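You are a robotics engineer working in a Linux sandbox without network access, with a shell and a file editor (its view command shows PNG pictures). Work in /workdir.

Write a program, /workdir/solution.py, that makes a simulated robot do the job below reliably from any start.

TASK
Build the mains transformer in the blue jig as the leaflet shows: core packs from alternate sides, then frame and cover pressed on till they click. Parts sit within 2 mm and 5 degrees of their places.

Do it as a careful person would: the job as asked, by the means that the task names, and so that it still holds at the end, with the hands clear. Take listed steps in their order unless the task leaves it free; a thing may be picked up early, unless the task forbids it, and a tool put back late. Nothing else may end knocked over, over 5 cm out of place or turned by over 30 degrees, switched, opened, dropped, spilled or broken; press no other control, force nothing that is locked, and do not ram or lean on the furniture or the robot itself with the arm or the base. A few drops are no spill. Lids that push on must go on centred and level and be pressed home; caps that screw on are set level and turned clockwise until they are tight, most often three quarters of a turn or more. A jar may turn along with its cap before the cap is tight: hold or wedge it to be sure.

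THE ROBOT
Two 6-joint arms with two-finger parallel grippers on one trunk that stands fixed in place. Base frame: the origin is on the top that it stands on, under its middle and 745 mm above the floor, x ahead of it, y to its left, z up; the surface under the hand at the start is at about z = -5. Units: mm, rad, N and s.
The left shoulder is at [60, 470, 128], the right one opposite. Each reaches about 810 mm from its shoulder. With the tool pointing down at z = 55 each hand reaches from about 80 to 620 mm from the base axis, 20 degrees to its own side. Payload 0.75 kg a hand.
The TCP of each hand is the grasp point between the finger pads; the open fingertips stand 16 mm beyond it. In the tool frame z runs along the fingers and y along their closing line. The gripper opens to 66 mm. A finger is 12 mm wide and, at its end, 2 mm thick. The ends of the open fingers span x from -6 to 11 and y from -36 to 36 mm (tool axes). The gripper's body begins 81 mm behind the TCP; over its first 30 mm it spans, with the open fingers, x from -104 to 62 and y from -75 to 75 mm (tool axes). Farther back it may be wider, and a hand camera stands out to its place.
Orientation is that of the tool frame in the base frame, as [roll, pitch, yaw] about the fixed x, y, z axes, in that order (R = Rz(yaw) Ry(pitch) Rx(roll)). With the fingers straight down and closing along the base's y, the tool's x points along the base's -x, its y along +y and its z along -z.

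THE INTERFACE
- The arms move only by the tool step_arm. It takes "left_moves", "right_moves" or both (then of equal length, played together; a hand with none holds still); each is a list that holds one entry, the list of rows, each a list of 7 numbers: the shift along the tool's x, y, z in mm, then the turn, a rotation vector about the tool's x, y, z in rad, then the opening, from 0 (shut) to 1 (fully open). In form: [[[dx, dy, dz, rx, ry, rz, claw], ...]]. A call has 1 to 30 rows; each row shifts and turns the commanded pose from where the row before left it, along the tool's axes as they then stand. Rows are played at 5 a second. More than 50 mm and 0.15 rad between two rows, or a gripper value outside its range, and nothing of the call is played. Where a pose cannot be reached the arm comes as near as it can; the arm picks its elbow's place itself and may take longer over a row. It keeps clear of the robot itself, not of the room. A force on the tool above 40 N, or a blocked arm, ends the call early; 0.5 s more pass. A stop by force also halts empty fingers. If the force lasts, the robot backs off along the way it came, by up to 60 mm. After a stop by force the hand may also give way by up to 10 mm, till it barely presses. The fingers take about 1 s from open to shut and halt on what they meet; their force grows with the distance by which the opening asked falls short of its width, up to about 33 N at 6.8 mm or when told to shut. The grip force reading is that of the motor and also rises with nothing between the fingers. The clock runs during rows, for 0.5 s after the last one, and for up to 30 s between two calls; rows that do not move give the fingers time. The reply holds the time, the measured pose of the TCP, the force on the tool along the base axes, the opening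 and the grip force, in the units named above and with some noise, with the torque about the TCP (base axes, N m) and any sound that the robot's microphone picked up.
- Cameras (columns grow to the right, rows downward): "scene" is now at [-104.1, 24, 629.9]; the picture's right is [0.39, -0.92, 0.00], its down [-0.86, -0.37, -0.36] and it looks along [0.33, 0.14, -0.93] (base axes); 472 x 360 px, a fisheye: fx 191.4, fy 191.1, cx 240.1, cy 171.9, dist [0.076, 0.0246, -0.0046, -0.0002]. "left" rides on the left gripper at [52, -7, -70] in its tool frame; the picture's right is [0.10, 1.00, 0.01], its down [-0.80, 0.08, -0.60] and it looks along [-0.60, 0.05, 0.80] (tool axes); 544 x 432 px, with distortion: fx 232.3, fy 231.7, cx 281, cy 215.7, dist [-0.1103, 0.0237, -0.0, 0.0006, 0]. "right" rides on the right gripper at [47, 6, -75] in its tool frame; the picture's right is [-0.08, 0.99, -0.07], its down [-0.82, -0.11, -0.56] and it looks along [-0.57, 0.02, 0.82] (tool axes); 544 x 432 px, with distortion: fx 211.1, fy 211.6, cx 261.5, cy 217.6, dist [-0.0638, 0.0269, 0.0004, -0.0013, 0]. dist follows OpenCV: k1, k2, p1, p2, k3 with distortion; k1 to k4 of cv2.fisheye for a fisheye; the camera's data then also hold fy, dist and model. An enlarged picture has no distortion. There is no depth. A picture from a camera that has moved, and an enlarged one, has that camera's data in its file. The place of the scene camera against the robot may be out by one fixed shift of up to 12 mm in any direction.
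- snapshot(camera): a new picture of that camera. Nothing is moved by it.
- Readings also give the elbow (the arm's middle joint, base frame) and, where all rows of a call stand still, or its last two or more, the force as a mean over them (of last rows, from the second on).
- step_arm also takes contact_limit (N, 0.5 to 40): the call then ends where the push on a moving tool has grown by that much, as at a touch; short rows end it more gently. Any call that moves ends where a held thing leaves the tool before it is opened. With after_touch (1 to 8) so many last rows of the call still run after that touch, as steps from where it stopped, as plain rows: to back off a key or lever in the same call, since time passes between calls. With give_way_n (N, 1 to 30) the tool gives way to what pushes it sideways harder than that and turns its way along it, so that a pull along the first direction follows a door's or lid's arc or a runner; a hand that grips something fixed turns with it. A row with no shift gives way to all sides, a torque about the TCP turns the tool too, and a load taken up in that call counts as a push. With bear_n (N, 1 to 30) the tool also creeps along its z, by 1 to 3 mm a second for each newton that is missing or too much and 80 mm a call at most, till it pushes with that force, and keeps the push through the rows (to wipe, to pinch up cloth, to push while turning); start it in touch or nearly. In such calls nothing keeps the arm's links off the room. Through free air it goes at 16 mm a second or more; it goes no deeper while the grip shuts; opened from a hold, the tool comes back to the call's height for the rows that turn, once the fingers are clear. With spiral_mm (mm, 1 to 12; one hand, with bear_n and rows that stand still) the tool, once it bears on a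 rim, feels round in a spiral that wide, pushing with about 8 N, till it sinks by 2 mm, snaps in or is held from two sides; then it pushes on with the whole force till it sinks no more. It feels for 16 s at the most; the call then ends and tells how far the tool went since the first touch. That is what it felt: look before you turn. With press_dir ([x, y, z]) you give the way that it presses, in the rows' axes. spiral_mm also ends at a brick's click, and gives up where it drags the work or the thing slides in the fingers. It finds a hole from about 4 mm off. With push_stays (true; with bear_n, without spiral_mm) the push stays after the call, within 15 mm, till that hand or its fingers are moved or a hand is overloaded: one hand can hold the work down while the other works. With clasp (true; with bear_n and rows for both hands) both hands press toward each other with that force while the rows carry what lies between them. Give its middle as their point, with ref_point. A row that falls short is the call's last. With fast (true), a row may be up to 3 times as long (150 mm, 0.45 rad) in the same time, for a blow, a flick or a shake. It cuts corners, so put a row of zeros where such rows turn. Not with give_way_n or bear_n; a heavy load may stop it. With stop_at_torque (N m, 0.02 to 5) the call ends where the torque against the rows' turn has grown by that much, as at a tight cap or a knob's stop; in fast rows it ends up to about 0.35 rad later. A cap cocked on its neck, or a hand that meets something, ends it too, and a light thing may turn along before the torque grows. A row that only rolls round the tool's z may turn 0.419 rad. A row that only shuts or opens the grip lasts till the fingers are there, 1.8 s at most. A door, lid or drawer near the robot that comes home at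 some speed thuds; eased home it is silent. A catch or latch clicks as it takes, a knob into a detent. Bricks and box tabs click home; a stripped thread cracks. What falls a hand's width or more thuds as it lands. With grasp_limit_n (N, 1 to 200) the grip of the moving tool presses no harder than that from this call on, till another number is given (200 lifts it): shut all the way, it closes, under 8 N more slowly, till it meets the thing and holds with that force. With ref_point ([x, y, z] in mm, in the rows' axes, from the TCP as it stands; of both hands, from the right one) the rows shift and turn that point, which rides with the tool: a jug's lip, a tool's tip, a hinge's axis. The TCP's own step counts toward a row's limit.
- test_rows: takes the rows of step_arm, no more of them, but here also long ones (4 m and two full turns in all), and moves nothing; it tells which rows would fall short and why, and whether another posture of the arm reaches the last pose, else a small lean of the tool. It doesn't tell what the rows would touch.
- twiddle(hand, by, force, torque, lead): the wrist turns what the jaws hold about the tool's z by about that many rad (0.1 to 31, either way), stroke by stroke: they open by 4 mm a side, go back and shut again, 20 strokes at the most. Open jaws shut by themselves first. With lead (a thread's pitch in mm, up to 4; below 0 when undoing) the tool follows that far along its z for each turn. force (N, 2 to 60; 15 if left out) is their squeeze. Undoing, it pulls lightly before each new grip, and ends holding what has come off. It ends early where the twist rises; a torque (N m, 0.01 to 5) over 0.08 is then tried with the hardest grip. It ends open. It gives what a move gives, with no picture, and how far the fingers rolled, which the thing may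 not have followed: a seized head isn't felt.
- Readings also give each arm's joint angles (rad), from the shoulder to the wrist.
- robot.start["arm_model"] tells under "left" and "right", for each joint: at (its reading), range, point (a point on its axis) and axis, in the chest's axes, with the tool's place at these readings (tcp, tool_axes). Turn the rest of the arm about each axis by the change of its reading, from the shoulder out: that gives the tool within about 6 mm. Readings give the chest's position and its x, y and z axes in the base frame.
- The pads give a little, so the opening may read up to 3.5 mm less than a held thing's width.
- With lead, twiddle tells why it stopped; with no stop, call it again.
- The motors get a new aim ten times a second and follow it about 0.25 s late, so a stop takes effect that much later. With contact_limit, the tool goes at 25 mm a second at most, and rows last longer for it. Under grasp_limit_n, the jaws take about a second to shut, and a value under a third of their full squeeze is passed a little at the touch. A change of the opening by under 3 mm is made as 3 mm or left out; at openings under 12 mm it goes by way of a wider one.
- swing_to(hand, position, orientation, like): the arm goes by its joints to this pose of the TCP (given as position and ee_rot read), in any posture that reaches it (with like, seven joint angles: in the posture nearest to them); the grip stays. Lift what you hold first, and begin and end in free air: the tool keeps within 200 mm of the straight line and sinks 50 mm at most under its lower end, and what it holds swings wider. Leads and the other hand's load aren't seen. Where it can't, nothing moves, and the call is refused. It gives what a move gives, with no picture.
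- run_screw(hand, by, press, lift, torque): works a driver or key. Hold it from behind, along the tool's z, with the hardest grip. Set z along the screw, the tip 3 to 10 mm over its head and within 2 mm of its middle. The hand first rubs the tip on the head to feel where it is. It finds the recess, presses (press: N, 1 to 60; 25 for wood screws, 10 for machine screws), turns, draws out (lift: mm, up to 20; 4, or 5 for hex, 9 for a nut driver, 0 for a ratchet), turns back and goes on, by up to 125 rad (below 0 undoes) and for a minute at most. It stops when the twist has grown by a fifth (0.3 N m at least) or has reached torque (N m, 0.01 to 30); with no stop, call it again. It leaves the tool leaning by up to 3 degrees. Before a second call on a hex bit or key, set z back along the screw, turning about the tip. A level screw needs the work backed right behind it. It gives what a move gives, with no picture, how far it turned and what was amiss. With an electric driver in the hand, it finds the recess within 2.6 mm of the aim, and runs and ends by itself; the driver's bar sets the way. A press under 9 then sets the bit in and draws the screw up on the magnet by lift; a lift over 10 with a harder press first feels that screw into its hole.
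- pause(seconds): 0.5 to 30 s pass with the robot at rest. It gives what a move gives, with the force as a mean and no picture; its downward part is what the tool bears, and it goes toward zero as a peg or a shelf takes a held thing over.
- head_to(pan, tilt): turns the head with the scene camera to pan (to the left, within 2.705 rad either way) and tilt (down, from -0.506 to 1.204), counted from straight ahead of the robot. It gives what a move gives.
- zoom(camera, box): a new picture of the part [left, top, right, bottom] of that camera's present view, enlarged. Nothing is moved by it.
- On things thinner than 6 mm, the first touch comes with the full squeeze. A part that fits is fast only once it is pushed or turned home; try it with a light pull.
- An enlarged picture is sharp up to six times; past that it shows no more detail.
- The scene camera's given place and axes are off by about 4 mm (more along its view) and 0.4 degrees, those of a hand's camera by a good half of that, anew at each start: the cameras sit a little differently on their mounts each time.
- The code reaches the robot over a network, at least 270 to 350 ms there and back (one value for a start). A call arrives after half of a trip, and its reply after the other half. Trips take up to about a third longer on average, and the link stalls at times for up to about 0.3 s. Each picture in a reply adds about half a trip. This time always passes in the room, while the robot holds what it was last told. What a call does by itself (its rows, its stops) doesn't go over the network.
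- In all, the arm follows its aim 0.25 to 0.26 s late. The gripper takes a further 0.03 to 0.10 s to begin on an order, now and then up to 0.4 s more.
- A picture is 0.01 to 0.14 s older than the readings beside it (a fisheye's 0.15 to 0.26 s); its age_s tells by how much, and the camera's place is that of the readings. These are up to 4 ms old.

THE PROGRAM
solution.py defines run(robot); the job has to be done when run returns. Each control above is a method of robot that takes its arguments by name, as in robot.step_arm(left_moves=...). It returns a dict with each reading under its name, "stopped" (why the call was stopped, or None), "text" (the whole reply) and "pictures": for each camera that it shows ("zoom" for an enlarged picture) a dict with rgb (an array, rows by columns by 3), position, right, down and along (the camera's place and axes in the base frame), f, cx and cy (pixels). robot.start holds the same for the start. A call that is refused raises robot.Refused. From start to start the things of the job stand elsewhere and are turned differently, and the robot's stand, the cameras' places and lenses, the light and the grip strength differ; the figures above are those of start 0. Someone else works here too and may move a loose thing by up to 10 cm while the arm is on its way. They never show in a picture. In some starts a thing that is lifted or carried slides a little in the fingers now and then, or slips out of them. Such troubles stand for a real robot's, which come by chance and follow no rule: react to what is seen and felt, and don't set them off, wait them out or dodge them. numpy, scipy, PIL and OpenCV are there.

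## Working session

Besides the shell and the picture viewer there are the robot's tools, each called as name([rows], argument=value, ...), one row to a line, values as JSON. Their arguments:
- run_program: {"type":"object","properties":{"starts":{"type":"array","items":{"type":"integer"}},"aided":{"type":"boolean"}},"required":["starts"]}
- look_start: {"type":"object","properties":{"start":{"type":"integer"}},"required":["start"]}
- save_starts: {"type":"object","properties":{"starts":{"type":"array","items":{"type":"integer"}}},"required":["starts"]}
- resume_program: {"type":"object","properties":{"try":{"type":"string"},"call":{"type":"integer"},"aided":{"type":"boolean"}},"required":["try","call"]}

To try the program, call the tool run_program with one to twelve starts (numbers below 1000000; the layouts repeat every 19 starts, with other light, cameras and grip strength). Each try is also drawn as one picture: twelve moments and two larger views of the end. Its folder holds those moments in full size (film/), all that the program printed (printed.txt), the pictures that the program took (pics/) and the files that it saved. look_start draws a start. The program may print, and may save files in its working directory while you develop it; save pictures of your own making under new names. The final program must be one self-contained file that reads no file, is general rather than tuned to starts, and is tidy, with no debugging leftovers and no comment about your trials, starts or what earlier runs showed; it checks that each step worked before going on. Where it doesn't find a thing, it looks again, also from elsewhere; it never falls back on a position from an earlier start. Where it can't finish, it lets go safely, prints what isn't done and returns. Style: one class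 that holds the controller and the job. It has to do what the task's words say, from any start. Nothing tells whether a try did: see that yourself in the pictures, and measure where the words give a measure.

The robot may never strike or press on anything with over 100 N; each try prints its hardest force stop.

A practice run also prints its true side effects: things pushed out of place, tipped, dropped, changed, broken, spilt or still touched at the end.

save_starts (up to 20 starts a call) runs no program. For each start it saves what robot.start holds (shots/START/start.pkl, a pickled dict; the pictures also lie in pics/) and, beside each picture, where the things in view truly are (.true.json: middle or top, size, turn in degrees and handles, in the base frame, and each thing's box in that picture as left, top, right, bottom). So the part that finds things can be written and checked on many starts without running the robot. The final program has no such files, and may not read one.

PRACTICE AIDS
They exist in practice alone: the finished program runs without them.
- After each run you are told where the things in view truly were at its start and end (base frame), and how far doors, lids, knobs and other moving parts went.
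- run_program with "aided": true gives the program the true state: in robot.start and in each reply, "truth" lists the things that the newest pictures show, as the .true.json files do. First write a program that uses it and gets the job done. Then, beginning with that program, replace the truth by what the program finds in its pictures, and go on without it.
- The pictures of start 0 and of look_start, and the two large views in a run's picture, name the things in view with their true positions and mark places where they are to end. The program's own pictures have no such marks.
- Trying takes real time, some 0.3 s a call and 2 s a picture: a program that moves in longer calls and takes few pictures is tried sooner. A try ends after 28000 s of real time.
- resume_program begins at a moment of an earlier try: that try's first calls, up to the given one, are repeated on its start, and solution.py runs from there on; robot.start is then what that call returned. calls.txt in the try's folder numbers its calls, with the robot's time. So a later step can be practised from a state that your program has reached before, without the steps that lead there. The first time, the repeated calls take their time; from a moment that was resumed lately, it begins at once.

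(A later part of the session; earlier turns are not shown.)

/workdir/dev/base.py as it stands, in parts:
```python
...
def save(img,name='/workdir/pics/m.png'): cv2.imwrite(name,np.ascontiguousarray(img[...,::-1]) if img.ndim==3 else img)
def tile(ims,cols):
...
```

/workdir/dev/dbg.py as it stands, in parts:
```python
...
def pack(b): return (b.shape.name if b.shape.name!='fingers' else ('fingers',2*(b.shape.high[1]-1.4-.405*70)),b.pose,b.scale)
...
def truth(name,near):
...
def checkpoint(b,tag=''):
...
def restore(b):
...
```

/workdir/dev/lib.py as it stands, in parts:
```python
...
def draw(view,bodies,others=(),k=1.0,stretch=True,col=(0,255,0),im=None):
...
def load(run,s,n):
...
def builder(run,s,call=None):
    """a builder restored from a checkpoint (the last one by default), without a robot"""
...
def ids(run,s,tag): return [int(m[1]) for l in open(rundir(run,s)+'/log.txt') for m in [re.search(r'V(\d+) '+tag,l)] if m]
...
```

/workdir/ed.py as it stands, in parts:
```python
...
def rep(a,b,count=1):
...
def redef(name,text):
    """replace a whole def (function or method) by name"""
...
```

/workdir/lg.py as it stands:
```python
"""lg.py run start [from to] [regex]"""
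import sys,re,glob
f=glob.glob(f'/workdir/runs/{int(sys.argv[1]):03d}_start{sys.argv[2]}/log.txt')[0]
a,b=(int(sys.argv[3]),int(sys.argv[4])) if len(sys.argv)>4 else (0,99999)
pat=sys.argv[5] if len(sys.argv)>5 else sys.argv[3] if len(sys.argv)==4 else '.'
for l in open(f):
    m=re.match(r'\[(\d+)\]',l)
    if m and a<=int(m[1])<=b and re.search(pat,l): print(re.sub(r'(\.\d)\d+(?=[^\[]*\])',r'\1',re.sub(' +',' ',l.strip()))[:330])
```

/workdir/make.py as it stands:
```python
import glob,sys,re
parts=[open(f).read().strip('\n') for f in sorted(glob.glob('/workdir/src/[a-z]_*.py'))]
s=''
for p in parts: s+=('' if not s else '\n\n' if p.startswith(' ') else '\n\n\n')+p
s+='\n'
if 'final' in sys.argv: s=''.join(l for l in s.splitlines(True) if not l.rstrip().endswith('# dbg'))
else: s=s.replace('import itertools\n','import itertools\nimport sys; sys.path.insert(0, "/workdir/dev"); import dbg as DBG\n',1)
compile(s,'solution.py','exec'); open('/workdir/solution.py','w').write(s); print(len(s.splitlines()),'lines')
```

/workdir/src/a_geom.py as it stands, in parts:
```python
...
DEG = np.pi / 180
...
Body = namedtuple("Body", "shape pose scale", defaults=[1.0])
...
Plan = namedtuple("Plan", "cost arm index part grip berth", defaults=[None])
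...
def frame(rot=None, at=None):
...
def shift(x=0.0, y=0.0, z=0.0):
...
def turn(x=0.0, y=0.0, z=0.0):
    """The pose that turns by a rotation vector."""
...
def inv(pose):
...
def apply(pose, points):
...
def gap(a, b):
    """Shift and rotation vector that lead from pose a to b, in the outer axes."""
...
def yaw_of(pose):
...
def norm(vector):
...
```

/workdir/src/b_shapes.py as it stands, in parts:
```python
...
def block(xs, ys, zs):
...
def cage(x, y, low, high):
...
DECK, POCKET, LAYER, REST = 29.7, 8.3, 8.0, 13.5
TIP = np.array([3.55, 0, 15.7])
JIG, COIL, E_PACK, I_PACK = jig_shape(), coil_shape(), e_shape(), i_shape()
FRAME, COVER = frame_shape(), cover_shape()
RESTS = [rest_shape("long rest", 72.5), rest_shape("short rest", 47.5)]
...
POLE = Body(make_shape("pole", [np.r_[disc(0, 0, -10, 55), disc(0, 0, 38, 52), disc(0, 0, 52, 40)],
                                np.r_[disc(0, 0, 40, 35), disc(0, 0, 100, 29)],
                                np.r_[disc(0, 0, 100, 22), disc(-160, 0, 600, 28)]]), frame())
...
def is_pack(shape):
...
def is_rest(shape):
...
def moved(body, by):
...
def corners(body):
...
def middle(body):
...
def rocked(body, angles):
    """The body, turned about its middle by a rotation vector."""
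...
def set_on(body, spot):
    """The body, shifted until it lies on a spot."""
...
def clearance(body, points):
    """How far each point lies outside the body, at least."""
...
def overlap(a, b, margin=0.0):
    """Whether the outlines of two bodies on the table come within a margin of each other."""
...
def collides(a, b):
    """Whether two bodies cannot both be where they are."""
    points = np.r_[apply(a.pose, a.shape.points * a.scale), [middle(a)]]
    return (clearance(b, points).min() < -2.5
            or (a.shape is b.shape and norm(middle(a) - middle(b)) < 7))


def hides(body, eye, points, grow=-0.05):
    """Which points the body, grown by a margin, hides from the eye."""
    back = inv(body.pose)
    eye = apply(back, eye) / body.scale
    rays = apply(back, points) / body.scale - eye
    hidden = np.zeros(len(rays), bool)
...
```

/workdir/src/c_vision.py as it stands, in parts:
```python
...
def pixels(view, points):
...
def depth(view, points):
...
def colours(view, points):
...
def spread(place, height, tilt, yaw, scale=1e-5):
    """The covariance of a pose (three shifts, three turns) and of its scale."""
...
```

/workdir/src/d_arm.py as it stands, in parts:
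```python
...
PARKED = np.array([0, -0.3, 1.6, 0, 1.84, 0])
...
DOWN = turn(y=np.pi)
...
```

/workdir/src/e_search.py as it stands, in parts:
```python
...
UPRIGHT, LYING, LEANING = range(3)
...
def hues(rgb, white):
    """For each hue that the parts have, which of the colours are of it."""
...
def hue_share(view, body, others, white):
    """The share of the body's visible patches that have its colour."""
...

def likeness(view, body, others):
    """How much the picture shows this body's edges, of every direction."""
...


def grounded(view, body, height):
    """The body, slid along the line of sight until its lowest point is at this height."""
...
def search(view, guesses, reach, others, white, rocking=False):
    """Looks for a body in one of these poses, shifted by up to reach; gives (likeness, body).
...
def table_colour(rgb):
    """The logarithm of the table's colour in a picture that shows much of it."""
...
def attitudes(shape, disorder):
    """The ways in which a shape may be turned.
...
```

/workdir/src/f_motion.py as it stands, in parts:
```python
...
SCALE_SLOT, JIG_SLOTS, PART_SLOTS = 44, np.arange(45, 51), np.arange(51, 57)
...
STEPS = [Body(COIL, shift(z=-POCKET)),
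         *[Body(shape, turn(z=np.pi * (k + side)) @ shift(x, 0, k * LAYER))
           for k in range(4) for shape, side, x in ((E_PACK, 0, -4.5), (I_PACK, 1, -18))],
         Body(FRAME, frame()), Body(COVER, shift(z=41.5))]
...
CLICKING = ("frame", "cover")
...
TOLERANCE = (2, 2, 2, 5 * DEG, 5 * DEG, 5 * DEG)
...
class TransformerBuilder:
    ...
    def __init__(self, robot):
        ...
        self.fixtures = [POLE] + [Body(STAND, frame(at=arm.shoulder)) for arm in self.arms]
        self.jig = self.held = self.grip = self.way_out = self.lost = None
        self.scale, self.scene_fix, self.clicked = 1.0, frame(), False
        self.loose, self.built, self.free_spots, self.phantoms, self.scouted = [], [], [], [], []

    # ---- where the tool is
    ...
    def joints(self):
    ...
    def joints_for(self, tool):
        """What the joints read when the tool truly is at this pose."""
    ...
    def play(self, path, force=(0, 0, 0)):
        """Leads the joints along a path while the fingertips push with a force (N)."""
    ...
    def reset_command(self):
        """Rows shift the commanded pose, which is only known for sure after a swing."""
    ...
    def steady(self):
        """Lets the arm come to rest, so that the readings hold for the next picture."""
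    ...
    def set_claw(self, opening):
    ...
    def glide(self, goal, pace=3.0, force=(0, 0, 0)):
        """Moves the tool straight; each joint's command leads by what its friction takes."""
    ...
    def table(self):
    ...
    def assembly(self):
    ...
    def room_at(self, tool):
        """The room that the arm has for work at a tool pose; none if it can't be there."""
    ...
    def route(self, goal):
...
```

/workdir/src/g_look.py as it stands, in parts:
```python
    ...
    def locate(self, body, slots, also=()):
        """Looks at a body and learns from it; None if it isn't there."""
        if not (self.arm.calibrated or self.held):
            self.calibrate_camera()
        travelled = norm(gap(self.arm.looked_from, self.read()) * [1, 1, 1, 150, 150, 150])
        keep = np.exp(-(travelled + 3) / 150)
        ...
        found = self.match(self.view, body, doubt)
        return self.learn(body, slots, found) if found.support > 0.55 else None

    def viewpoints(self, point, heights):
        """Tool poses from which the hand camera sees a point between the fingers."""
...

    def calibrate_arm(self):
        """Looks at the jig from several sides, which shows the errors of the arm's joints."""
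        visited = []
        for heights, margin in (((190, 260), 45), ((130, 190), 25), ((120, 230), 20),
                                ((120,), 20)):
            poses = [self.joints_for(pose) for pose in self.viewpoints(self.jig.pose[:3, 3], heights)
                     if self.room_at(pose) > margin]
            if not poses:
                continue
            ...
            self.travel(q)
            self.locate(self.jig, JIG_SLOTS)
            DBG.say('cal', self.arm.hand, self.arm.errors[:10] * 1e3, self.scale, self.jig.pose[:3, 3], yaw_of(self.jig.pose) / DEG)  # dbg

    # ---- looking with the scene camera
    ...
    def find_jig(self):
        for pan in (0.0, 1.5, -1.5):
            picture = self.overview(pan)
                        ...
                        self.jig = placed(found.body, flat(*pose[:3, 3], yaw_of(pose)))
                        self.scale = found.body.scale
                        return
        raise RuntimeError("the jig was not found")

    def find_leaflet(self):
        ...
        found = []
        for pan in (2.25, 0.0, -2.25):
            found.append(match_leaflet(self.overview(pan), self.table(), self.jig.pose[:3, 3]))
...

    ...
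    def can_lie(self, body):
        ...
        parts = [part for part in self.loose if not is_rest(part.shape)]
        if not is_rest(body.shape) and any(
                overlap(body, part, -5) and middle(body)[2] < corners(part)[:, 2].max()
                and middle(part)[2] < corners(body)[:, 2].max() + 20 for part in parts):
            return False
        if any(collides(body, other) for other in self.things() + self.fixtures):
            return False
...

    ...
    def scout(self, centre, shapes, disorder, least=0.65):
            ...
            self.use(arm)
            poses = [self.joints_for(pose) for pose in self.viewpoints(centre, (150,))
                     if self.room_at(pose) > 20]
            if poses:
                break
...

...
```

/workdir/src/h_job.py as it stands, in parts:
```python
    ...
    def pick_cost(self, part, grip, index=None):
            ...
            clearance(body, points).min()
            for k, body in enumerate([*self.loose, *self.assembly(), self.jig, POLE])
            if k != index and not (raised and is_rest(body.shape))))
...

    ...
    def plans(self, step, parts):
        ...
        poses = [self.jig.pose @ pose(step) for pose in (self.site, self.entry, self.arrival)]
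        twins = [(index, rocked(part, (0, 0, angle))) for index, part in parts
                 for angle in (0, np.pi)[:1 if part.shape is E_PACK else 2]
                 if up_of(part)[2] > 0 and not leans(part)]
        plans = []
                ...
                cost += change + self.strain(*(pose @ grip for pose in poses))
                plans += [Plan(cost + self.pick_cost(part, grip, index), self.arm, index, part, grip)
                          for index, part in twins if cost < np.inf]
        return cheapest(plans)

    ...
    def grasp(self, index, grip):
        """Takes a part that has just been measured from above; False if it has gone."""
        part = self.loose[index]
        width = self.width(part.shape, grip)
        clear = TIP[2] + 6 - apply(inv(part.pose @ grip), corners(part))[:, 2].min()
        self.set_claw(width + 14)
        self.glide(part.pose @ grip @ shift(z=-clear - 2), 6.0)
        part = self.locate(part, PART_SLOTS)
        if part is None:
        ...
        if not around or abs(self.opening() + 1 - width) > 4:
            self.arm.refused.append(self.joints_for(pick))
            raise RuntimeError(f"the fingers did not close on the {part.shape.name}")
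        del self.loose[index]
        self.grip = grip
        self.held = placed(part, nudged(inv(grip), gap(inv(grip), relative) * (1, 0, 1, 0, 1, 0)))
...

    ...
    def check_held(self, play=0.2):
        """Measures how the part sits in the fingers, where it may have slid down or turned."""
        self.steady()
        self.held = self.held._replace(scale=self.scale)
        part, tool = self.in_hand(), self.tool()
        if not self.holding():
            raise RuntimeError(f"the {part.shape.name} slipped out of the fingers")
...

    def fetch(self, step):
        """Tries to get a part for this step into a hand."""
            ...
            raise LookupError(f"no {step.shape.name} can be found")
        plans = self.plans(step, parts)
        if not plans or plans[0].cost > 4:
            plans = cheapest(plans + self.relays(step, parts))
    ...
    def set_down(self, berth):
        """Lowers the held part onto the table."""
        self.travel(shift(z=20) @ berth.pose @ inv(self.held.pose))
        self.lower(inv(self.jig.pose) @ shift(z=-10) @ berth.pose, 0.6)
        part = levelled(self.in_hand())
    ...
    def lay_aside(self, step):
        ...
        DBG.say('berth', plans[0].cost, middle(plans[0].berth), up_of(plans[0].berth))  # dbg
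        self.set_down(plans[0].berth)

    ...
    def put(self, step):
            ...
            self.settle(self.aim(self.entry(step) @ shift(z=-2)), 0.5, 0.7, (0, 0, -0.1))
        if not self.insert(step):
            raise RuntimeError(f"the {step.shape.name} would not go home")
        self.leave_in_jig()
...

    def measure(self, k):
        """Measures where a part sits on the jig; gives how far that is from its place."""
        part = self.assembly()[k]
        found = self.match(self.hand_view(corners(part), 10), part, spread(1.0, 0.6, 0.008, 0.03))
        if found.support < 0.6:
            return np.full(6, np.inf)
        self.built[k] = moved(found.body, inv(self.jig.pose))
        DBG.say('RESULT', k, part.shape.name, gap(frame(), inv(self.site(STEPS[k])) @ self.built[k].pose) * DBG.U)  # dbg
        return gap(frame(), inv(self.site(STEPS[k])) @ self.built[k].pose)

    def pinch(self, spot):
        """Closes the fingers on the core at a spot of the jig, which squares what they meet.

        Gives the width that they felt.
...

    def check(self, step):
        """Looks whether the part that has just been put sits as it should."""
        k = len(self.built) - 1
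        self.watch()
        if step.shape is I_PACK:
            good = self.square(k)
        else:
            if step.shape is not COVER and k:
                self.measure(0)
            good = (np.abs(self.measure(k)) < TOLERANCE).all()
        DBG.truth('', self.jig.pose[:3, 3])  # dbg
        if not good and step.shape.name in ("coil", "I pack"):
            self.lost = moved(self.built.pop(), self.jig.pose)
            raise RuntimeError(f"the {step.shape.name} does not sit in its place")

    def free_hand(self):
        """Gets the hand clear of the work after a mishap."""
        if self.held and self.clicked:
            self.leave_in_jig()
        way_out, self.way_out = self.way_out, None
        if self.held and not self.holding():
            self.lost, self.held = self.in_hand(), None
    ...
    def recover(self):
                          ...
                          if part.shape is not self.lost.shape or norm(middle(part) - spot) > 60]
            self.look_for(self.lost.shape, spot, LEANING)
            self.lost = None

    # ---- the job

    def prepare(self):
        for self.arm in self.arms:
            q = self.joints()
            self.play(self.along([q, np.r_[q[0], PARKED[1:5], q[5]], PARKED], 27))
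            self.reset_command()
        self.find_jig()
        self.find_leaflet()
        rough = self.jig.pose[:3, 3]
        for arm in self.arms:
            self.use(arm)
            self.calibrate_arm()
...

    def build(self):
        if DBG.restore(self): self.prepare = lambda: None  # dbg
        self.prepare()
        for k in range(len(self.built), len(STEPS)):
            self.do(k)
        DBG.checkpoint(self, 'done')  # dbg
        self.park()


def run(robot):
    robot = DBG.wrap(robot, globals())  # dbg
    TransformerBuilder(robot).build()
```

View /workdir/pics/m.png

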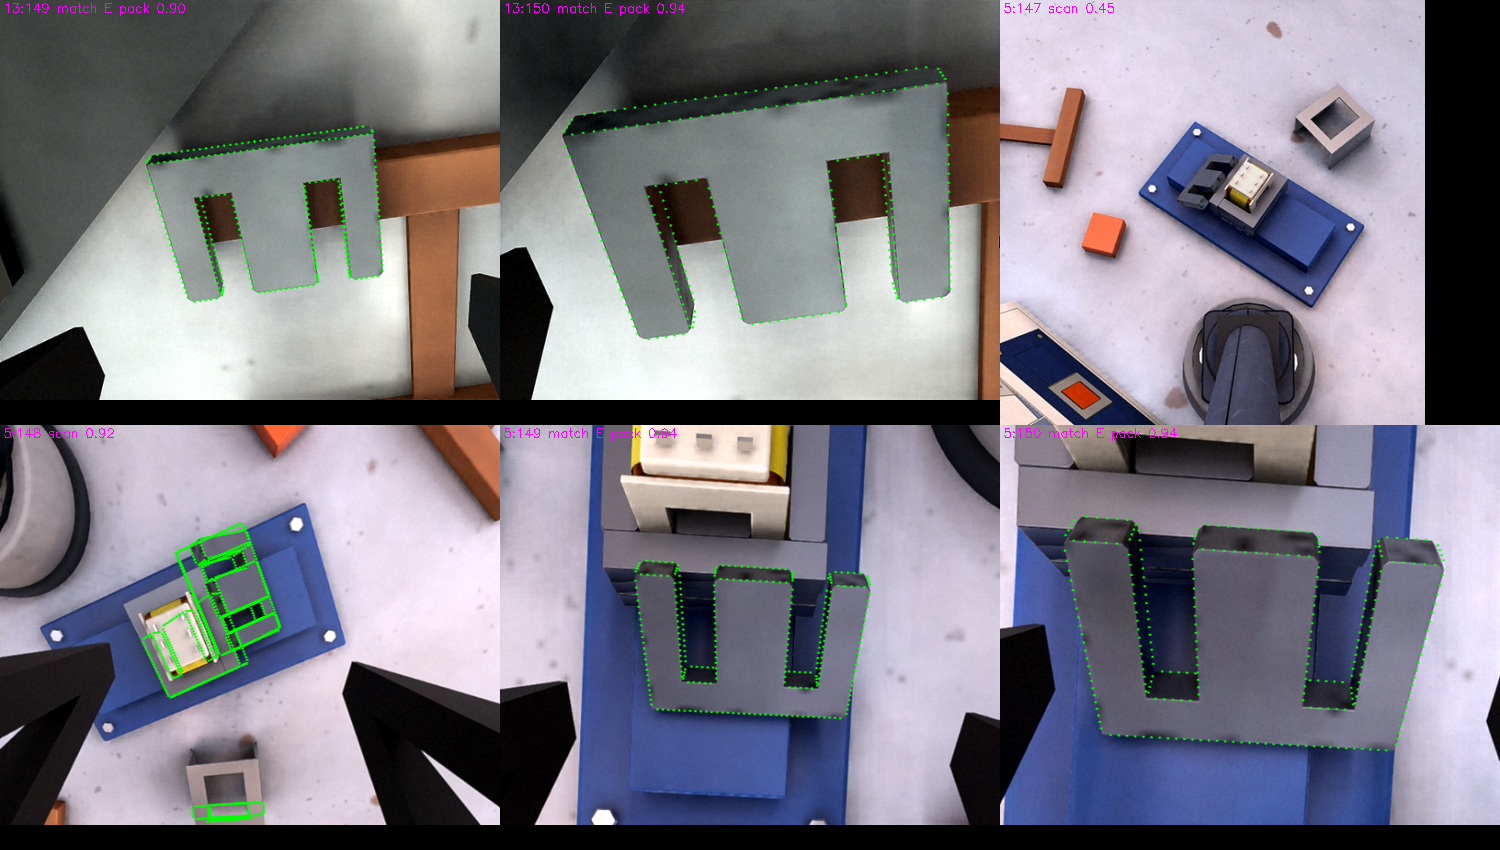

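```bash
cd /workdir && for s in 0 1 3; do echo == $s; python lg.py 31 $s 50 999 'found|plan' | sed 's/\] \[.*//' | cut -c1-70 | paste - - ; done; python show.py 31 0 375 164 132 1:117 1:171 1:185 3:104 3:106 3:163
```

```text
== 0
[59] found cover 0.943 [241.9 413.3 2.3] 55.683 [0. 0. 1.]	[59] found frame 0.912 [ 125.6 -188.0 12.7] 32.343 [0. 0. 1.]
[59] found E pack 0.900 [-136.8 -130.1 12.7 ] 27.740 [-0. -0. 1.]	[59] found E pack 0.846 [-67.2 -79.8 12.7 ] -104.447 [ 0. -0. 1.]
[59] found E pack 0.786 [ -89.7 -218.2 -0.8 ] 28.836 [-0. 0. 1.]	[59] found E pack 0.751 [ -20.0 -170.7 -0.8 ] 28.771 [0. 0. 1.]
[59] found coil 0.696 [340.6 239.5 21.5 ] 158.037 [-0. 0. 1.]	[59] found I pack 0.867 [238.8 62.7 12.7 ] 151.811 [-0. 0. 1.]
[59] found I pack 0.860 [ 155.2 -183.4 -0.8 ] 32.322 [-0. 0. 1.]	[59] found I pack 0.791 [198.2 113. 12.7 ] 121.619 [ 0. -0. 1.]
[59] found I pack 0.787 [247.3 64.7 -0.8 ] 151.518 [ 0. -0. 1.]	[63] found E pack 0.765 [ -22.1 -168.9 12.7 ] 27.657 [-0. -0. 1.]
[63] found E pack 0.717 [-102.3 -214.1 -0.8 ] 28.048 [-0. -0. 1.]	[63] found E pack 0.712 [-101.3 -210.8 12.7 ] 28.123 [-0. 0. 1.]
[63] found E pack 0.676 [-145. -128.1 12.7 ] 27.347 [ 0. -0. 1.]	[71] found I pack 0.908 [302.0 116.4 12.7 ] 123.060 [0. 0. 1.]
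[71] found I pack 0.854 [278.1 156.5 12.7 ] 96.848 [-0. 0. 1.]	[71] found I pack 0.850 [237.0 67.4 12.7 ] 151.916 [-0. -0. 1.]
[71] found I pack 0.778 [241.1 61.4 -0.8 ] 151.849 [-0. -0. 1.]	[71] found short rest 0.669 [248.7 117.0 2.0] 33.122 [-0. 0. 1.]
[73] plan 0.000 left [340.6 239.5 -4.7	[108] plan 1.343 right [ -22.1 -168.9 8.7
[162] plan 0.200 left [302.0 116.4 8.7	[216] plan 0.200 right [-101.3 -210.8 8.7
[282] plan 0.548 left [278.4 156.4 8.7	[301] found I pack 0.854 [278.2 157.2 11.3] 102.681 [-0.0 0.0 1. ]
[301] plan 0.348 left [237. 66.8 8.7	[352] plan 0.861 right [-145. -128.1 8.7
[407] plan 0.508 right [241.1 61.4 -4.7	[418] found I pack 0.803 [198.7 119. 13.1] 122.086 [-0. 0. 1.]
[418] plan 0.000 left [198.7 119. 9.2	[504] plan 0.588 right [-102.3 -214.1 -4.7
[514] found E pack 0.812 [-78.0 -78.5 13.2] -104.445 [0. 0. 1.]	[514] plan 0.273 right [-78.0 -78.5 9.3
[536] plan 0.619 right [ 216.2 -103.7 -4.1	[577] plan 3.280 left [278.1 156.9 7.4
[605] plan 0.367 left [ 75.4 104.0 -4.2	[639] plan 0.200 right [ 125.6 -188.0 -4.7
[691] plan 0.254 left [241.9 413.3 -5.1	
== 1
[61] found cover 0.984 [225.6 -4.8 7.9 ] 139.148 [ 0. -0. 1.]	[61] found frame 0.914 [167.7 303.4 18.9] 99.179 [0. 0. 1.]
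[61] found E pack 0.855 [ 84.7 224.7 18.0] -140.415 [-0. 0. 1.]	[61] found E pack 0.805 [ 87.2 312.7 18.0] -178.921 [-0. -0. 1.]
[61] found E pack 0.780 [ 6.3 221.6 4.5] -49.490 [-0. 0. 1.]	[61] found E pack 0.776 [ 3.0 217.1 18.0] -49.145 [0. 0. 1.]
[61] found coil 0.712 [261.0 98.7 28.2] 98.586 [ 0. -0. 1.]	[61] found I pack 0.955 [ 157.1 -205.4 18.0] 129.563 [-0. 0. 1.]
[61] found I pack 0.900 [ 62.5 -199.2 4.5] 54.823 [-0. -0. 1.]	[61] found I pack 0.882 [ 163.4 -208.9 4.5] 129.550 [0. 0. 1.]
[61] found I pack 0.818 [ 56.9 -194.9 18.0] 55.149 [ 0. -0. 1.]	[64] found E pack 0.814 [ 2.8 209.6 4.5] -49.214 [ 0. -0. 1.]
[64] found E pack 0.811 [ 4.8 211.3 18.0] -49.162 [ 0. -0. 1.]	[64] found E pack 0.786 [ 11.4 301.8 4.5] 2.994 [ 0. -0. 1.]
[64] found E pack 0.785 [ 12.9 298.1 18.0] 2.979 [-0. -0. 1.]	[71] found I pack 0.831 [ 159.0 -201.7 18.0] 129.055 [-0. 0. 1.]
[71] found I pack 0.811 [ 57.4 -189.8 4.5] 55.878 [-0. -0. 1.]	[71] found I pack 0.808 [ 59.9 -190.2 18.0] 56.093 [0. 0. 1.]
[71] found I pack 0.759 [ 84.8 -148.5 18.0] 100.618 [ 0. -0. 1.]	[71] found short rest 0.659 [ 114.1 -191.0 7.2] 145.629 [0. 0. 1.]
[73] plan 0.200 left [261.0 98.7 0.3	[106] plan 2.845 left [ 4.8 211.3 13.8
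[148] plan 0.813 left [ 84.8 -148.5 13.8	[203] plan 0.262 left [ 13.8 299.2 13.2
[239] plan 0.549 right [ 159.0 -201.7 13.8	[301] plan 2.590 left [ 2.8 209.6 0.3
[303] plan 2.590 left [ 2.8 209.6 0.3	[313] found E pack 0.806 [ 85.2 218.8 17.9] -141.334 [-0. -0. 1.]
[313] plan 2.279 left [ 85.2 218.8 13.7	[366] plan 2.210 right [ 61.5 -191.2 13.5
[416] plan 0.316 left [354.0 34.4 0.2	[477] plan 0.252 left [ 11.4 301.8 0.3
[484] found E pack 0.865 [ 88.3 303.7 17.9] -178.846 [-0. -0. 1.]	[484] plan 0.110 left [ 88.3 303.7 13.7 
[525] plan 0.485 right [ 57.4 -189.8 0.3	[544] found I pack 0.858 [ 133.8 -240.6 16.6] -127.884 [-0.0 0.1 0.9]
[544] plan 2.490 right [ 134.4 -240.7 12.5 	[566] plan 0.304 right [ 285.2 -174.7 0.0
[597] plan 0.200 left [167.7 303.4 0.3	[637] plan 0.002 left [225.6 -4.8 -0.0
== 3
[59] found cover 0.981 [488.3 322.4 1.4] 54.269 [0. 0. 1.]	[59] found frame 0.862 [316.5 303.5 12.3] 97.337 [-0. -0. 1.]
[59] found E pack 0.834 [502.2 219.4 11.6] 140.578 [0. 0. 1.]	[59] found E pack 0.816 [450.8 163.0 11.6] 79.129 [-0. -0. 1.]
[59] found E pack 0.809 [379.8 204.2 11.6] 51.629 [ 0. -0. 1.]	[59] found E pack 0.781 [433.0 273.5 11.6] 140.865 [-0. -0. 1.]
[59] found coil 0.758 [214.9 238.4 21.4] 137.519 [-0. 0. 1.]	[59] found I pack 0.885 [ 33.6 -212.2 11.6] 40.943 [-0. -0. 1.]
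[59] found I pack 0.854 [ 89.0 -283.1 11.6] 30.571 [-0. 0. 1.]	[59] found I pack 0.834 [ 82.3 -178.7 -1.8] 41.735 [-0. 0. 1.]
[59] found I pack 0.610 [526.3 215.1 -1.8] 140.626 [ 0. -0. 1.]	[62] found E pack 0.865 [453.2 158.8 -1.8] 78.926 [-0. 0. 1.]
[62] found E pack 0.860 [448.3 163.6 11.6] 78.910 [-0. 0. 1.]	[62] found E pack 0.813 [377.9 202.6 -1.8] 51.276 [-0. 0. 1.]
[62] found E pack 0.813 [377.6 204.7 11.6] 51.250 [-0. 0. 1.]	[69] found I pack 0.873 [ 34.2 -209.7 11.6] 41.603 [-0. -0. 1.]
[69] found I pack 0.793 [ 132.7 -236.7 11.6] 41.516 [0. 0. 1.]	[69] found I pack 0.736 [ 92.0 -285.3 -1.8] 30.717 [-0. 0. 1.]
[69] found I pack 0.728 [ 89.6 -281.6 11.6] 30.677 [0. 0. 1.]	[72] found short rest 0.654 [ 83.4 -223.9 0.5] 131.077 [ 0. -0. 1.]
[74] plan 0.200 left [214.9 238.4 -6.0	[115] plan 0.000 left [448.3 163.6 7.4
[159] plan 0.591 right [ 34.2 -209.7 7.4	[161] plan 0.591 right [ 34.2 -209.7 7.4
[198] plan 0.202 left [376.9 205.0 6.3	[200] plan 0.202 left [376.9 205.0 6.3
[248] plan 0.200 right [ 132.7 -236.7 7.4	[288] plan 0.312 left [453.2 158.8 -6.0
[297] found E pack 0.924 [433.5 273.9 11.5] 140.822 [0. 0. 1.]	[297] plan 0.112 left [377.9 202.6 -6.0
[304] found E pack 0.855 [516.7 227.6 -1.9] 141.088 [-0. 0. 1.]	[304] plan 0.829 left [433.5 273.9 7.3
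[349] plan 0.588 right [ 89.6 -281.6 7.4	[435] plan 1.390 left [516.7 227.6 -6.1
[440] plan 1.282 left [499.4 220.6 6.3	[473] plan 0.304 right [ 92.0 -285.3 -6.0
[482] found I pack 0.821 [ 77.2 -174.1 11.2] 41.186 [ 0. -0. 1.]	[482] plan 0.000 right [ 77.2 -174.1 7.1
[530] plan 0.200 left [316.5 303.5 -6.0	[573] plan 0.000 left [488.3 322.4 -6.4
```

View /workdir/pics/m.png

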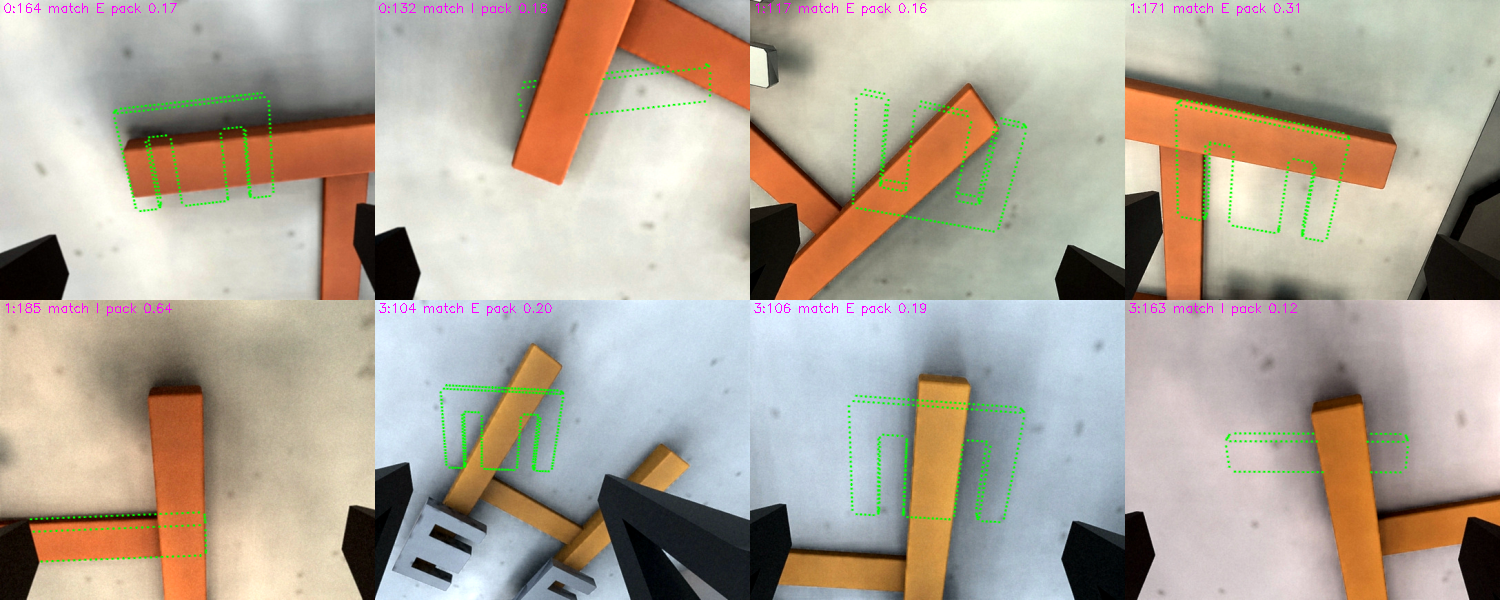

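```bash
cd /workdir && cat > /tmp/e2.py <<'EOF'
import sys; sys.path.insert(0,'/workdir')
from ed import *
# ---- duplicates and levels
rep("""    points = np.r_[apply(a.pose, a.shape.points * a.scale), [middle(a)]]
    return (clearance(b, points).min() < -2.5
            or (a.shape is b.shape and norm(middle(a) - middle(b)) < 7))
""","""    points = np.r_[apply(a.pose, a.shape.points * a.scale), [middle(a)]]
    return (clearance(b, points).min() < -2.5
            or (a.shape is b.shape and norm(middle(a) - middle(b)) < 7))


def twins(a, b):
    \"\"\"Whether two bodies are two rough sightings of the same thing.\"\"\"
    return (a.shape is b.shape and norm((middle(a) - middle(b))[:2]) < 22
            and abs(a.pose[:3, 1] @ b.pose[:3, 1]) > 0.99)
""")
rep('''def likeness(view''','''def on_rest(view, pack, white):
    """Whether the wood of a rest shows right beside a pack."""
    xs, ys, _ = np.linspace(pack.shape.low - 6, pack.shape.high + 6, 16).T
    return hues(colours(view, apply(pack.pose, block(xs, ys, [0]))), white)["orange"].sum() > 5


def likeness(view''')
redef('scan','''
    def levels(self, spot, disorder):
        """The heights over the table at which a part may lie about a spot."""
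        levels = [0]
        if disorder == LEANING and clearance(self.jig, spot) < 40:
            top = max((corners(part)[:, 2].max() for part in self.built), default=0)
            near = np.abs(spot - self.jig.pose[:3, 3])[:2].max() < 55
            levels += list(DECK + np.arange(-3, top * near, 20))
        return levels

    def scan(self, view, centre, shapes, disorder, fingers=()):
        """Rates where parts might lie in one tile of the table."""
        white, found = table_colour(view.picture["rgb"]), []
        for spot, hue, others in self.busy_spots(view, centre, white, fingers):
            for shape, level in itertools.product(shapes, self.levels(spot, disorder)):
                if hue[shape.hue].sum() < 15:
                    continue
                resting = is_pack(shape) and disorder < LEANING and hue["orange"].sum() > 15
                guesses = [set_on(Body(shape, pose, 1.0 if is_rest(shape) else self.scale),
                                  spot + (0, 0, level + REST * resting))
                           for pose in attitudes(shape, disorder)]
                for score, body in search(view, guesses, 42, others, white, disorder == LEANING):
                    if resting and not on_rest(view, body, white):
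                        body = grounded(view, body, spot[2])
                    found.append((score, body))
        DBG.view('scan', view, [b for s, b in found if s > 0.5], fingers, max([s for s, b in found], default=0), doubt=centre)  # dbg
        return found
''')
rep("""        if not is_rest(body.shape) and any(
                overlap(body, part, -5) and middle(body)[2] < corners(part)[:, 2].max()
                and middle(part)[2] < corners(body)[:, 2].max() + 20 for part in parts):
            return False
""","""        for part in [] if is_rest(body.shape) else parts:
            below = middle(body)[2] < corners(part)[:, 2].max()
            if twins(body, part) or (below and overlap(body, part, -5)):
                return False
""")
# ---- fresh readings, colour check
rep("""        if not (self.arm.calibrated or self.held):
            self.calibrate_camera()
""","""        self.steady()
        if not (self.arm.calibrated or self.held):
            self.calibrate_camera()
""")
rep("""        return self.learn(body, slots, found) if found.support > 0.55 else None
""","""        if found.support < 0.55 or (body.shape is I_PACK and hue_share(
                self.view, found.body, self.in_the_way(body),
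                table_colour(self.view.picture["rgb"])) < 0.25):
            return None
        return self.learn(body, slots, found)
""")
rep("for k, body in enumerate([*self.loose, *self.assembly(), self.jig, POLE])","for k, body in enumerate([*self.loose, *self.assembly(), self.jig, *self.fixtures])")
rep("""        self.set_claw(width + 14)
        self.glide(part.pose @ grip @ shift(z=-clear - 2), 6.0)
""","""        self.arm.refused.append(self.joints_for(part.pose @ grip))
        self.set_claw(width + 14)
        self.glide(part.pose @ grip @ shift(z=-clear - 2), 6.0)
""")
rep("""            self.arm.refused.append(self.joints_for(pick))
            raise RuntimeError(f"the fingers did not close on the {part.shape.name}")
        del self.loose[index]
""","""            raise RuntimeError(f"the fingers did not close on the {part.shape.name}")
        del self.loose[index], self.arm.refused[-1]
""")
rep('''        """Takes a part that has just been measured from above; False if it has gone."""''','''        """Takes a part that has just been measured from above; False if it has gone.

        A grasp that fails is not tried again in the same way.
        """''')
rep("""        plans = self.plans(step, parts)
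        if not plans or""","""        parts = [(index, part) for index, part in parts if self.obstructs(part)] or parts
        plans = self.plans(step, parts)
        if not plans or""")
rep('''    def fetch(self, step):''','''    def obstructs(self, part):
        """Whether a loose part lies on the jig or on another part."""
        return overlap(part, self.jig, -5) or any(
            overlap(part, other, -5) and middle(part)[2] > middle(other)[2] + 3
            for other in self.loose if not is_rest(other.shape))

    def fetch(self, step):''')
# ---- checking
redef('measure','''
    def measure(self, k):
        """Measures where a part sits on the jig; gives how far that is from its place."""
        part = self.assembly()[k]
        view = self.hand_view(corners(part), 14)
        for doubt, least in ((spread(1.0, 0.6, 0.008, 0.03), 0.6), (spread(5, 2, 0.03, 0.1), 0.75)):
            found = self.match(view, part, doubt)
            if found.support > least:
                self.built[k] = moved(found.body, inv(self.jig.pose))
                DBG.say('RESULT', k, part.shape.name, gap(frame(), inv(self.site(STEPS[k])) @ self.built[k].pose) * DBG.U)  # dbg
                return gap(frame(), inv(self.site(STEPS[k])) @ self.built[k].pose)
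        return np.full(6, np.inf)
''')
EOF
python /tmp/e2.py; python lg.py 31 3 405 436 | cut -c1-140 | grep -v settle; cat > /tmp/p.py <<'EOF'
import sys; sys.path.insert(0,'/workdir/dev')
from lib import *
ims=[]
for s,n in ((13,149),(1,171)):
    d=load(31,s,n); b=builder(31,s); im=draw(d.view,[],k=.7)
    for a in b.arms:
        for p,q in np.add(cage(170,115,-140,-118),a.shoulder+(-45,0,0)):
            P=np.linspace(p,q,150); P=P[depth(d.view,P)>20]
            for u in pixels(d.view,P)*.7:
                if np.abs(u).max()<3000: cv2.circle(im,(int(u[0]),int(u[1])),1,(0,255,0),-1)
    ims.append(im)
for n in (141,142): 
    d=load(31,3,n); ims.append(draw(d.view,d.bodies,d.others,k=.7))
save(tile(ims,4))
EOF
python /tmp/p.py
```

```text
[407] pinched 53.551 [0.2 0.0 1.2]
[411] V141 match jig 0.954 [ 0.1 -0.0 -0.0 0.0 0.1 0.0]
[412] V142 match coil 0.955 [-0.6 -0.3 0.2 -0.2 0.3 -0.1]
[412] RESULT 0 coil [-0.7 -0.1 0.7 -0.1 -0.4 -0.0]
[413] V143 match E pack 0.823 [ 0.1 -0.3 -0.0 0.2 0.5 -0.3]
[413] RESULT 5 E pack [-0.8 -0.2 0.2 0.4 -0. -0.4]
[414] V144 match I pack 0.000 [-1.0 0.3 -0.1 0. -0.0 0.0]
[417] V145 match jig 0.950 [-0.1 0.1 -0.0 -0.1 -0.3 0.0]
[428] pinched 44.222 [-0.2 1.3 -0.0]
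[432] V146 match jig 0.940 [-0.2 0.2 0.0 -0.2 -0.5 0.0]
[433] V147 match coil 0.931 [ 0.1 -0.0 -0.5 -0.0 0.1 -0.0]
[433] RESULT 0 coil [-0.6 -0.2 0.1 -0.1 -0.3 -0.0]
[434] V148 match E pack 0.882 [ 0.2 0.0 -0.4 -0.3 -0.1 0.2]
[434] RESULT 5 E pack [-0.6 -0.3 -0.1 0.1 0.2 -0.1]
[435] V149 match I pack 0.862 [-0.7 0.0 0.2 -0.1 -0.1 0.1]
[435] RESULT 6 I pack [ 0.5 0.7 0.3 0.2 -0.0 -0.1]
[435] TRUE ma 185,24,45 y59 t0 | st 196,40,29 y-120 t0 | e- 183,19,45 y59 t0 | st 195,39,45 y59 t0 | e- 182,19,29 y60 t0 | e- 188,29,37 y-12
[435] CHECKPOINT E pack robot time 933.400 real 763.962
[435] plan 1.390 left [516.7 227.6 -6.1] [-0.9 0. 0.2 ] 17 None
```

View /workdir/pics/m.png

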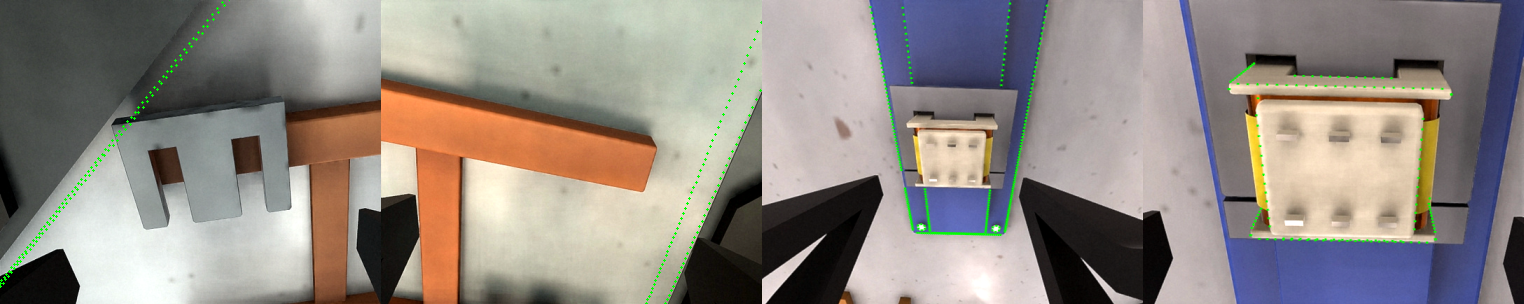

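```bash
cd /workdir && cat > /tmp/e3.py <<'EOF'
import sys; sys.path.insert(0,'/workdir')
from ed import *
redef('check','''
    def check(self, step):
        """Looks whether the part that has just been put sits as it should."""
        k = len(self.built) - 1
        self.watch()
        if step.shape is I_PACK:
            good = self.square(k)
        else:
            if step.shape is not COVER and k:
                self.measure(0)
            slack = np.multiply(TOLERANCE, 2 if step.shape is E_PACK else 1)
            good = (np.abs(self.measure(k)) < slack).all()
        DBG.truth('', self.jig.pose[:3, 3])  # dbg
        if not good and step.shape.name in CLICKING:
            print(f"The {step.shape.name} has clicked, but was not seen in its place.")
        elif not good:
            self.loose.append(moved(self.built.pop(), self.jig.pose))
            raise RuntimeError(f"the {step.shape.name} does not sit in its place")

    # ---- after a mishap
''')
rep('''        """Lowers the held part onto the table."""
        self.travel(shift(z=20) @ berth.pose @ inv(self.held.pose))
''','''        """Lowers the held part onto the table."""
''')
rep('''        self.set_down(plans[0].berth)''','''        self.travel(shift(z=20) @ plans[0].berth.pose @ inv(self.held.pose))
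        self.set_down(plans[0].berth)''')
rep('''        if not self.insert(step):
''','''        self.jammed = not self.insert(step)
        if self.jammed:
''')
redef('prepare','''
    def fold_arms(self):
        for self.arm in self.arms:
            q = self.joints()
            self.play(self.along([q, np.r_[q[0], PARKED[1:5], q[5]], PARKED], 27))
            self.reset_command()

    def calibrate(self):
        """Calibrates both arms on the jig, which also shows the scene camera's error."""
        sights = 0
        for arm in self.arms:
            self.use(arm)
            sights += self.calibrate_arm()
        if not sights:
            raise RuntimeError("no hand camera has seen the jig")
        error = self.jig.pose[:3, 3] - self.scene_jig
        self.scene_fix = shift(*error[:2])
        self.fixtures[-1] = moved(self.fixtures[-1], frame(at=error))
        DBG.checkpoint(self, 'calibrated')  # dbg
''')
redef('do','''
    def advance(self):
        """Works on the leaflet's next step; False if that is not done yet."""
        step = STEPS[self.checked]
        DBG.checkpoint(self, step.shape.name)  # dbg
        if len(self.built) == self.checked and not self.held:
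            if self.jammed and step.shape is FRAME:
                self.jammed = False
                for k in range(self.checked - 1, 0, -2):
                    self.close_layer(k)
            self.fetch(step)
        if self.held and self.chances:
            DBG.checkpoint(self, 'held')  # dbg
            self.put(step)
        elif self.held:
            self.lay_aside(step)
        if len(self.built) == self.checked:
            return False
        self.check(step)
        self.checked += 1
        return True

    def persist(self, attempt, tries=4):
        """Repeats an attempt until it is through, and sorts things out after each mishap."""
        for _ in range(tries):
            try:
                if self.troubled:
                    self.recover()
                if attempt() is not False:
                    return
            except (RuntimeError, self.robot.Refused) as mishap:
                print(f"Mishap in step {self.checked + 1}: {mishap}.")
                self.troubled = True
                DBG.say('MISHAP', mishap); DBG.checkpoint(self, 'mishap')  # dbg
        raise LookupError("too many tries have failed")
''')
redef('build','''
    def build(self):
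        try:
            for stage in (self.fold_arms, self.find_jig, self.find_leaflet, self.calibrate,
                          self.find_parts):
                if DBG.restore(self): break  # dbg
                self.persist(stage)
            self.overview(0.0)  # dbg
            while self.checked < len(STEPS):
                self.persist(self.advance, 16)
            DBG.checkpoint(self, 'done')  # dbg
            self.persist(self.park)
            print("The transformer is built; the frame and the cover have clicked.")
        except LookupError as reason:
            self.stand_down()
            undone = ", ".join(step.shape.name for step in STEPS[self.checked:])
            print(f"Stopped, as {reason}.  Not done: {undone or 'parking the arms'}.")
''')
rep('''            self.look_for(self.lost.shape, spot, LEANING)
            self.lost = None
''','''            self.look_for(self.lost.shape, spot, LEANING)
        self.lost, self.troubled = None, False

    def stand_down(self):
        """Sets down what is still held, on a clear spot if it can, and parks the arm."""
        failures = (RuntimeError, LookupError, self.robot.Refused)
        with contextlib.suppress(*failures):
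            self.free_hand()
            if self.held:
                self.lay_aside(STEPS[self.checked])
        with contextlib.suppress(*failures):
            if self.held:
                self.set_down(set_on(self.in_hand(), (*middle(self.in_hand())[:2], self.table())))
            self.park()
''')
rep("import itertools\n","import contextlib\nimport itertools\n")
rep("""        self.jig = self.held = self.grip = self.way_out = self.lost = None
        self.scale, self.scene_fix, self.clicked = 1.0, frame(), False
        self.loose, self.built, self.free_spots, self.phantoms, self.scouted = [], [], [], [], []
""","""        self.jig, self.scale = None, 1.0
        self.scene = self.scene_jig = self.view = None
        self.scene_fix = frame()
        self.loose, self.free_spots, self.phantoms, self.scouted = [], [], [], []
        self.built, self.checked = [], 0
        self.held = self.grip = self.way_out = self.lost = None
        self.chances = 0
        self.clicked = self.jammed = self.troubled = False
""")
rep("self.scale = found.body.scale\n","self.scale, self.scene_jig = found.body.scale, pose[:3, 3]\n")
rep("for pan in (0.0, 1.5, -1.5):","for pan in (0.0, 1.5, -1.5, 0.75, -0.75, 2.25, -2.25):")
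rep("for pan in (2.25, 0.0, -2.25):","for pan in (2.25, 0.0, -2.25, 1.2, -1.2):")
rep('''        """Looks at the jig from several sides, which shows the errors of the arm's joints."""
        visited = []
''','''        """Looks at the jig from several sides, which shows the errors of the arm's joints.

        Tells how often the jig was seen.
        """
        visited, sights = [], 0
''')
rep('''            self.locate(self.jig, JIG_SLOTS)
            DBG.say('cal', self.arm.hand, self.arm.errors[:10] * 1e3, self.scale, self.jig.pose[:3, 3], yaw_of(self.jig.pose) / DEG)  # dbg
''','''            sights += self.locate(self.jig, JIG_SLOTS) is not None
            DBG.say('cal', self.arm.hand, self.arm.errors[:10] * 1e3, self.scale, self.jig.pose[:3, 3], yaw_of(self.jig.pose) / DEG)  # dbg
        return sights
''')
rep('''            poses = [self.joints_for(pose) for pose in self.viewpoints(self.jig.pose[:3, 3], heights)
                     if self.room_at(pose) > margin]
''','''            poses = self.viewpoints(self.jig.pose[:3, 3], heights, margin)
''')
rep('''            poses = [self.joints_for(pose) for pose in self.viewpoints(centre, (150,))
                     if self.room_at(pose) > 20]
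''','''            poses = self.viewpoints(centre, (150,), 20)
''')
redef('viewpoints','''
    def viewpoints(self, point, heights, margin):
        """Joint angles with some room at which the camera sees a point between the fingers."""
        eye, poses = (self.arm.mount_fix @ self.arm.mount)[:3, 3], []
        for height, pitch, yaw in itertools.product(heights, (0, -0.3, 0.3), range(0, 360, 30)):
            pose = turn(z=yaw * DEG) @ DOWN @ turn(y=pitch)
            sight = pose[:3, :3] @ ((20, 0, TIP[2]) - eye)
            pose = frame(at=point - apply(pose, eye)) @ pose
            poses.append(frame(at=sight * (self.table() + height - pose[2, 3]) / sight[2]) @ pose)
        return [self.joints_for(pose) for pose in poses if self.room_at(pose) > margin]
''')
rep("        twins = [(index, rocked(part, (0, 0, angle))) for index, part in parts\n                 for angle in (0, np.pi)[:1 if part.shape is E_PACK else 2]\n                 if up_of","        turned = [(index, rocked(part, (0, 0, angle))) for index, part in parts\n                  for angle in (0, np.pi)[:1 if part.shape is E_PACK else 2]\n                  if up_of")
rep("""                plans += [Plan(cost + self.pick_cost(part, grip, index), self.arm, index, part, grip)
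                          for index, part in twins if cost < np.inf]""","""                plans += [Plan(cost + self.pick_cost(part, grip, k), self.arm, k, part, grip)
                          for k, part in turned if cost < np.inf]""")
EOF
python /tmp/e3.py && python make.py && cat > dev/scan2.py <<'EOF'
from lib import *
import way1
for a in '1:183 1:301 3:159 3:198 0:524 0:525'.split():
    s,c=a.split(':'); b=builder(31,s,int(c)); t=time.time()
    try: b.route(b.arm.refused[-1]); print(a,'ok',time.time()-t)
    except RuntimeError: print(a,'fail',time.time()-t)
for s in (0,1,3,13):
    b=builder(31,s,0); print('==',s)
    for n in ids(31,s,'scan')[12:16]:
        d=load(31,s,n)
        if d.call>80: break
        for sh,rest in zip((E_PACK,I_PACK),RESTS):
            if not any(x.shape is sh or x.shape is rest for x in d.bodies): continue
            b.loose=[]; t=time.time()
            for x in (sh,rest): b.adopt(b.scan(d.view,d.doubt,[x],UPRIGHT,d.others),.6)
            print(n,f'{time.time()-t:.0f}s',[(x.shape.name[:2],*(middle(x)-(0,0,b.table())).round().astype(int).tolist()) for x in b.loose])
EOF
cd dev && python scan2.py
```

```text
2079 lines
1:183 ok 0.2538490295410156
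1:301 ok 0.8356866836547852
3:159 ok 0.7076590061187744
3:198 ok 0.9502031803131104
0:524 ok 3.8251123428344727
0:525 fail 3.7210657596588135
== 0
24 2s [('E ', -22, -169, 17), ('E ', -101, -211, 17), ('E ', -77, -80, 17), ('E ', -145, -128, 17)]
27 1s [('I ', 302, 116, 17), ('I ', 278, 157, 17), ('I ', 237, 68, 17), ('I ', 204, 82, 17), ('sh', 249, 117, 7)]
== 1
24 1s [('E ', 5, 211, 18), ('E ', 13, 298, 18), ('E ', 85, 219, 18), ('E ', 89, 304, 18), ('lo', 49, 258, 7)]
27 1s [('I ', 159, -202, 18), ('I ', 60, -190, 18), ('I ', 85, -149, 18), ('I ', 135, -241, 18), ('sh', 114, -191, 7)]
== 3
24 2s [('E ', 453, 159, 4), ('E ', 378, 205, 18), ('E ', 500, 220, 18), ('E ', 434, 274, 18)]
27 1s [('I ', 34, -210, 18), ('I ', 133, -237, 18), ('I ', 92, -285, 4)]
== 13
19 1s [('E ', 9, -260, 17), ('E ', -69, -207, 17), ('E ', -101, -285, 17)]
21 1s [('E ', 10, -259, 17), ('E ', -69, -207, 17), ('E ', -104, -280, 4), ('E ', -42, -325, 4)]
22 1s [('E ', 10, -259, 17), ('E ', -69, -207, 17), ('E ', -104, -280, 4), ('E ', -42, -325, 4)]
```

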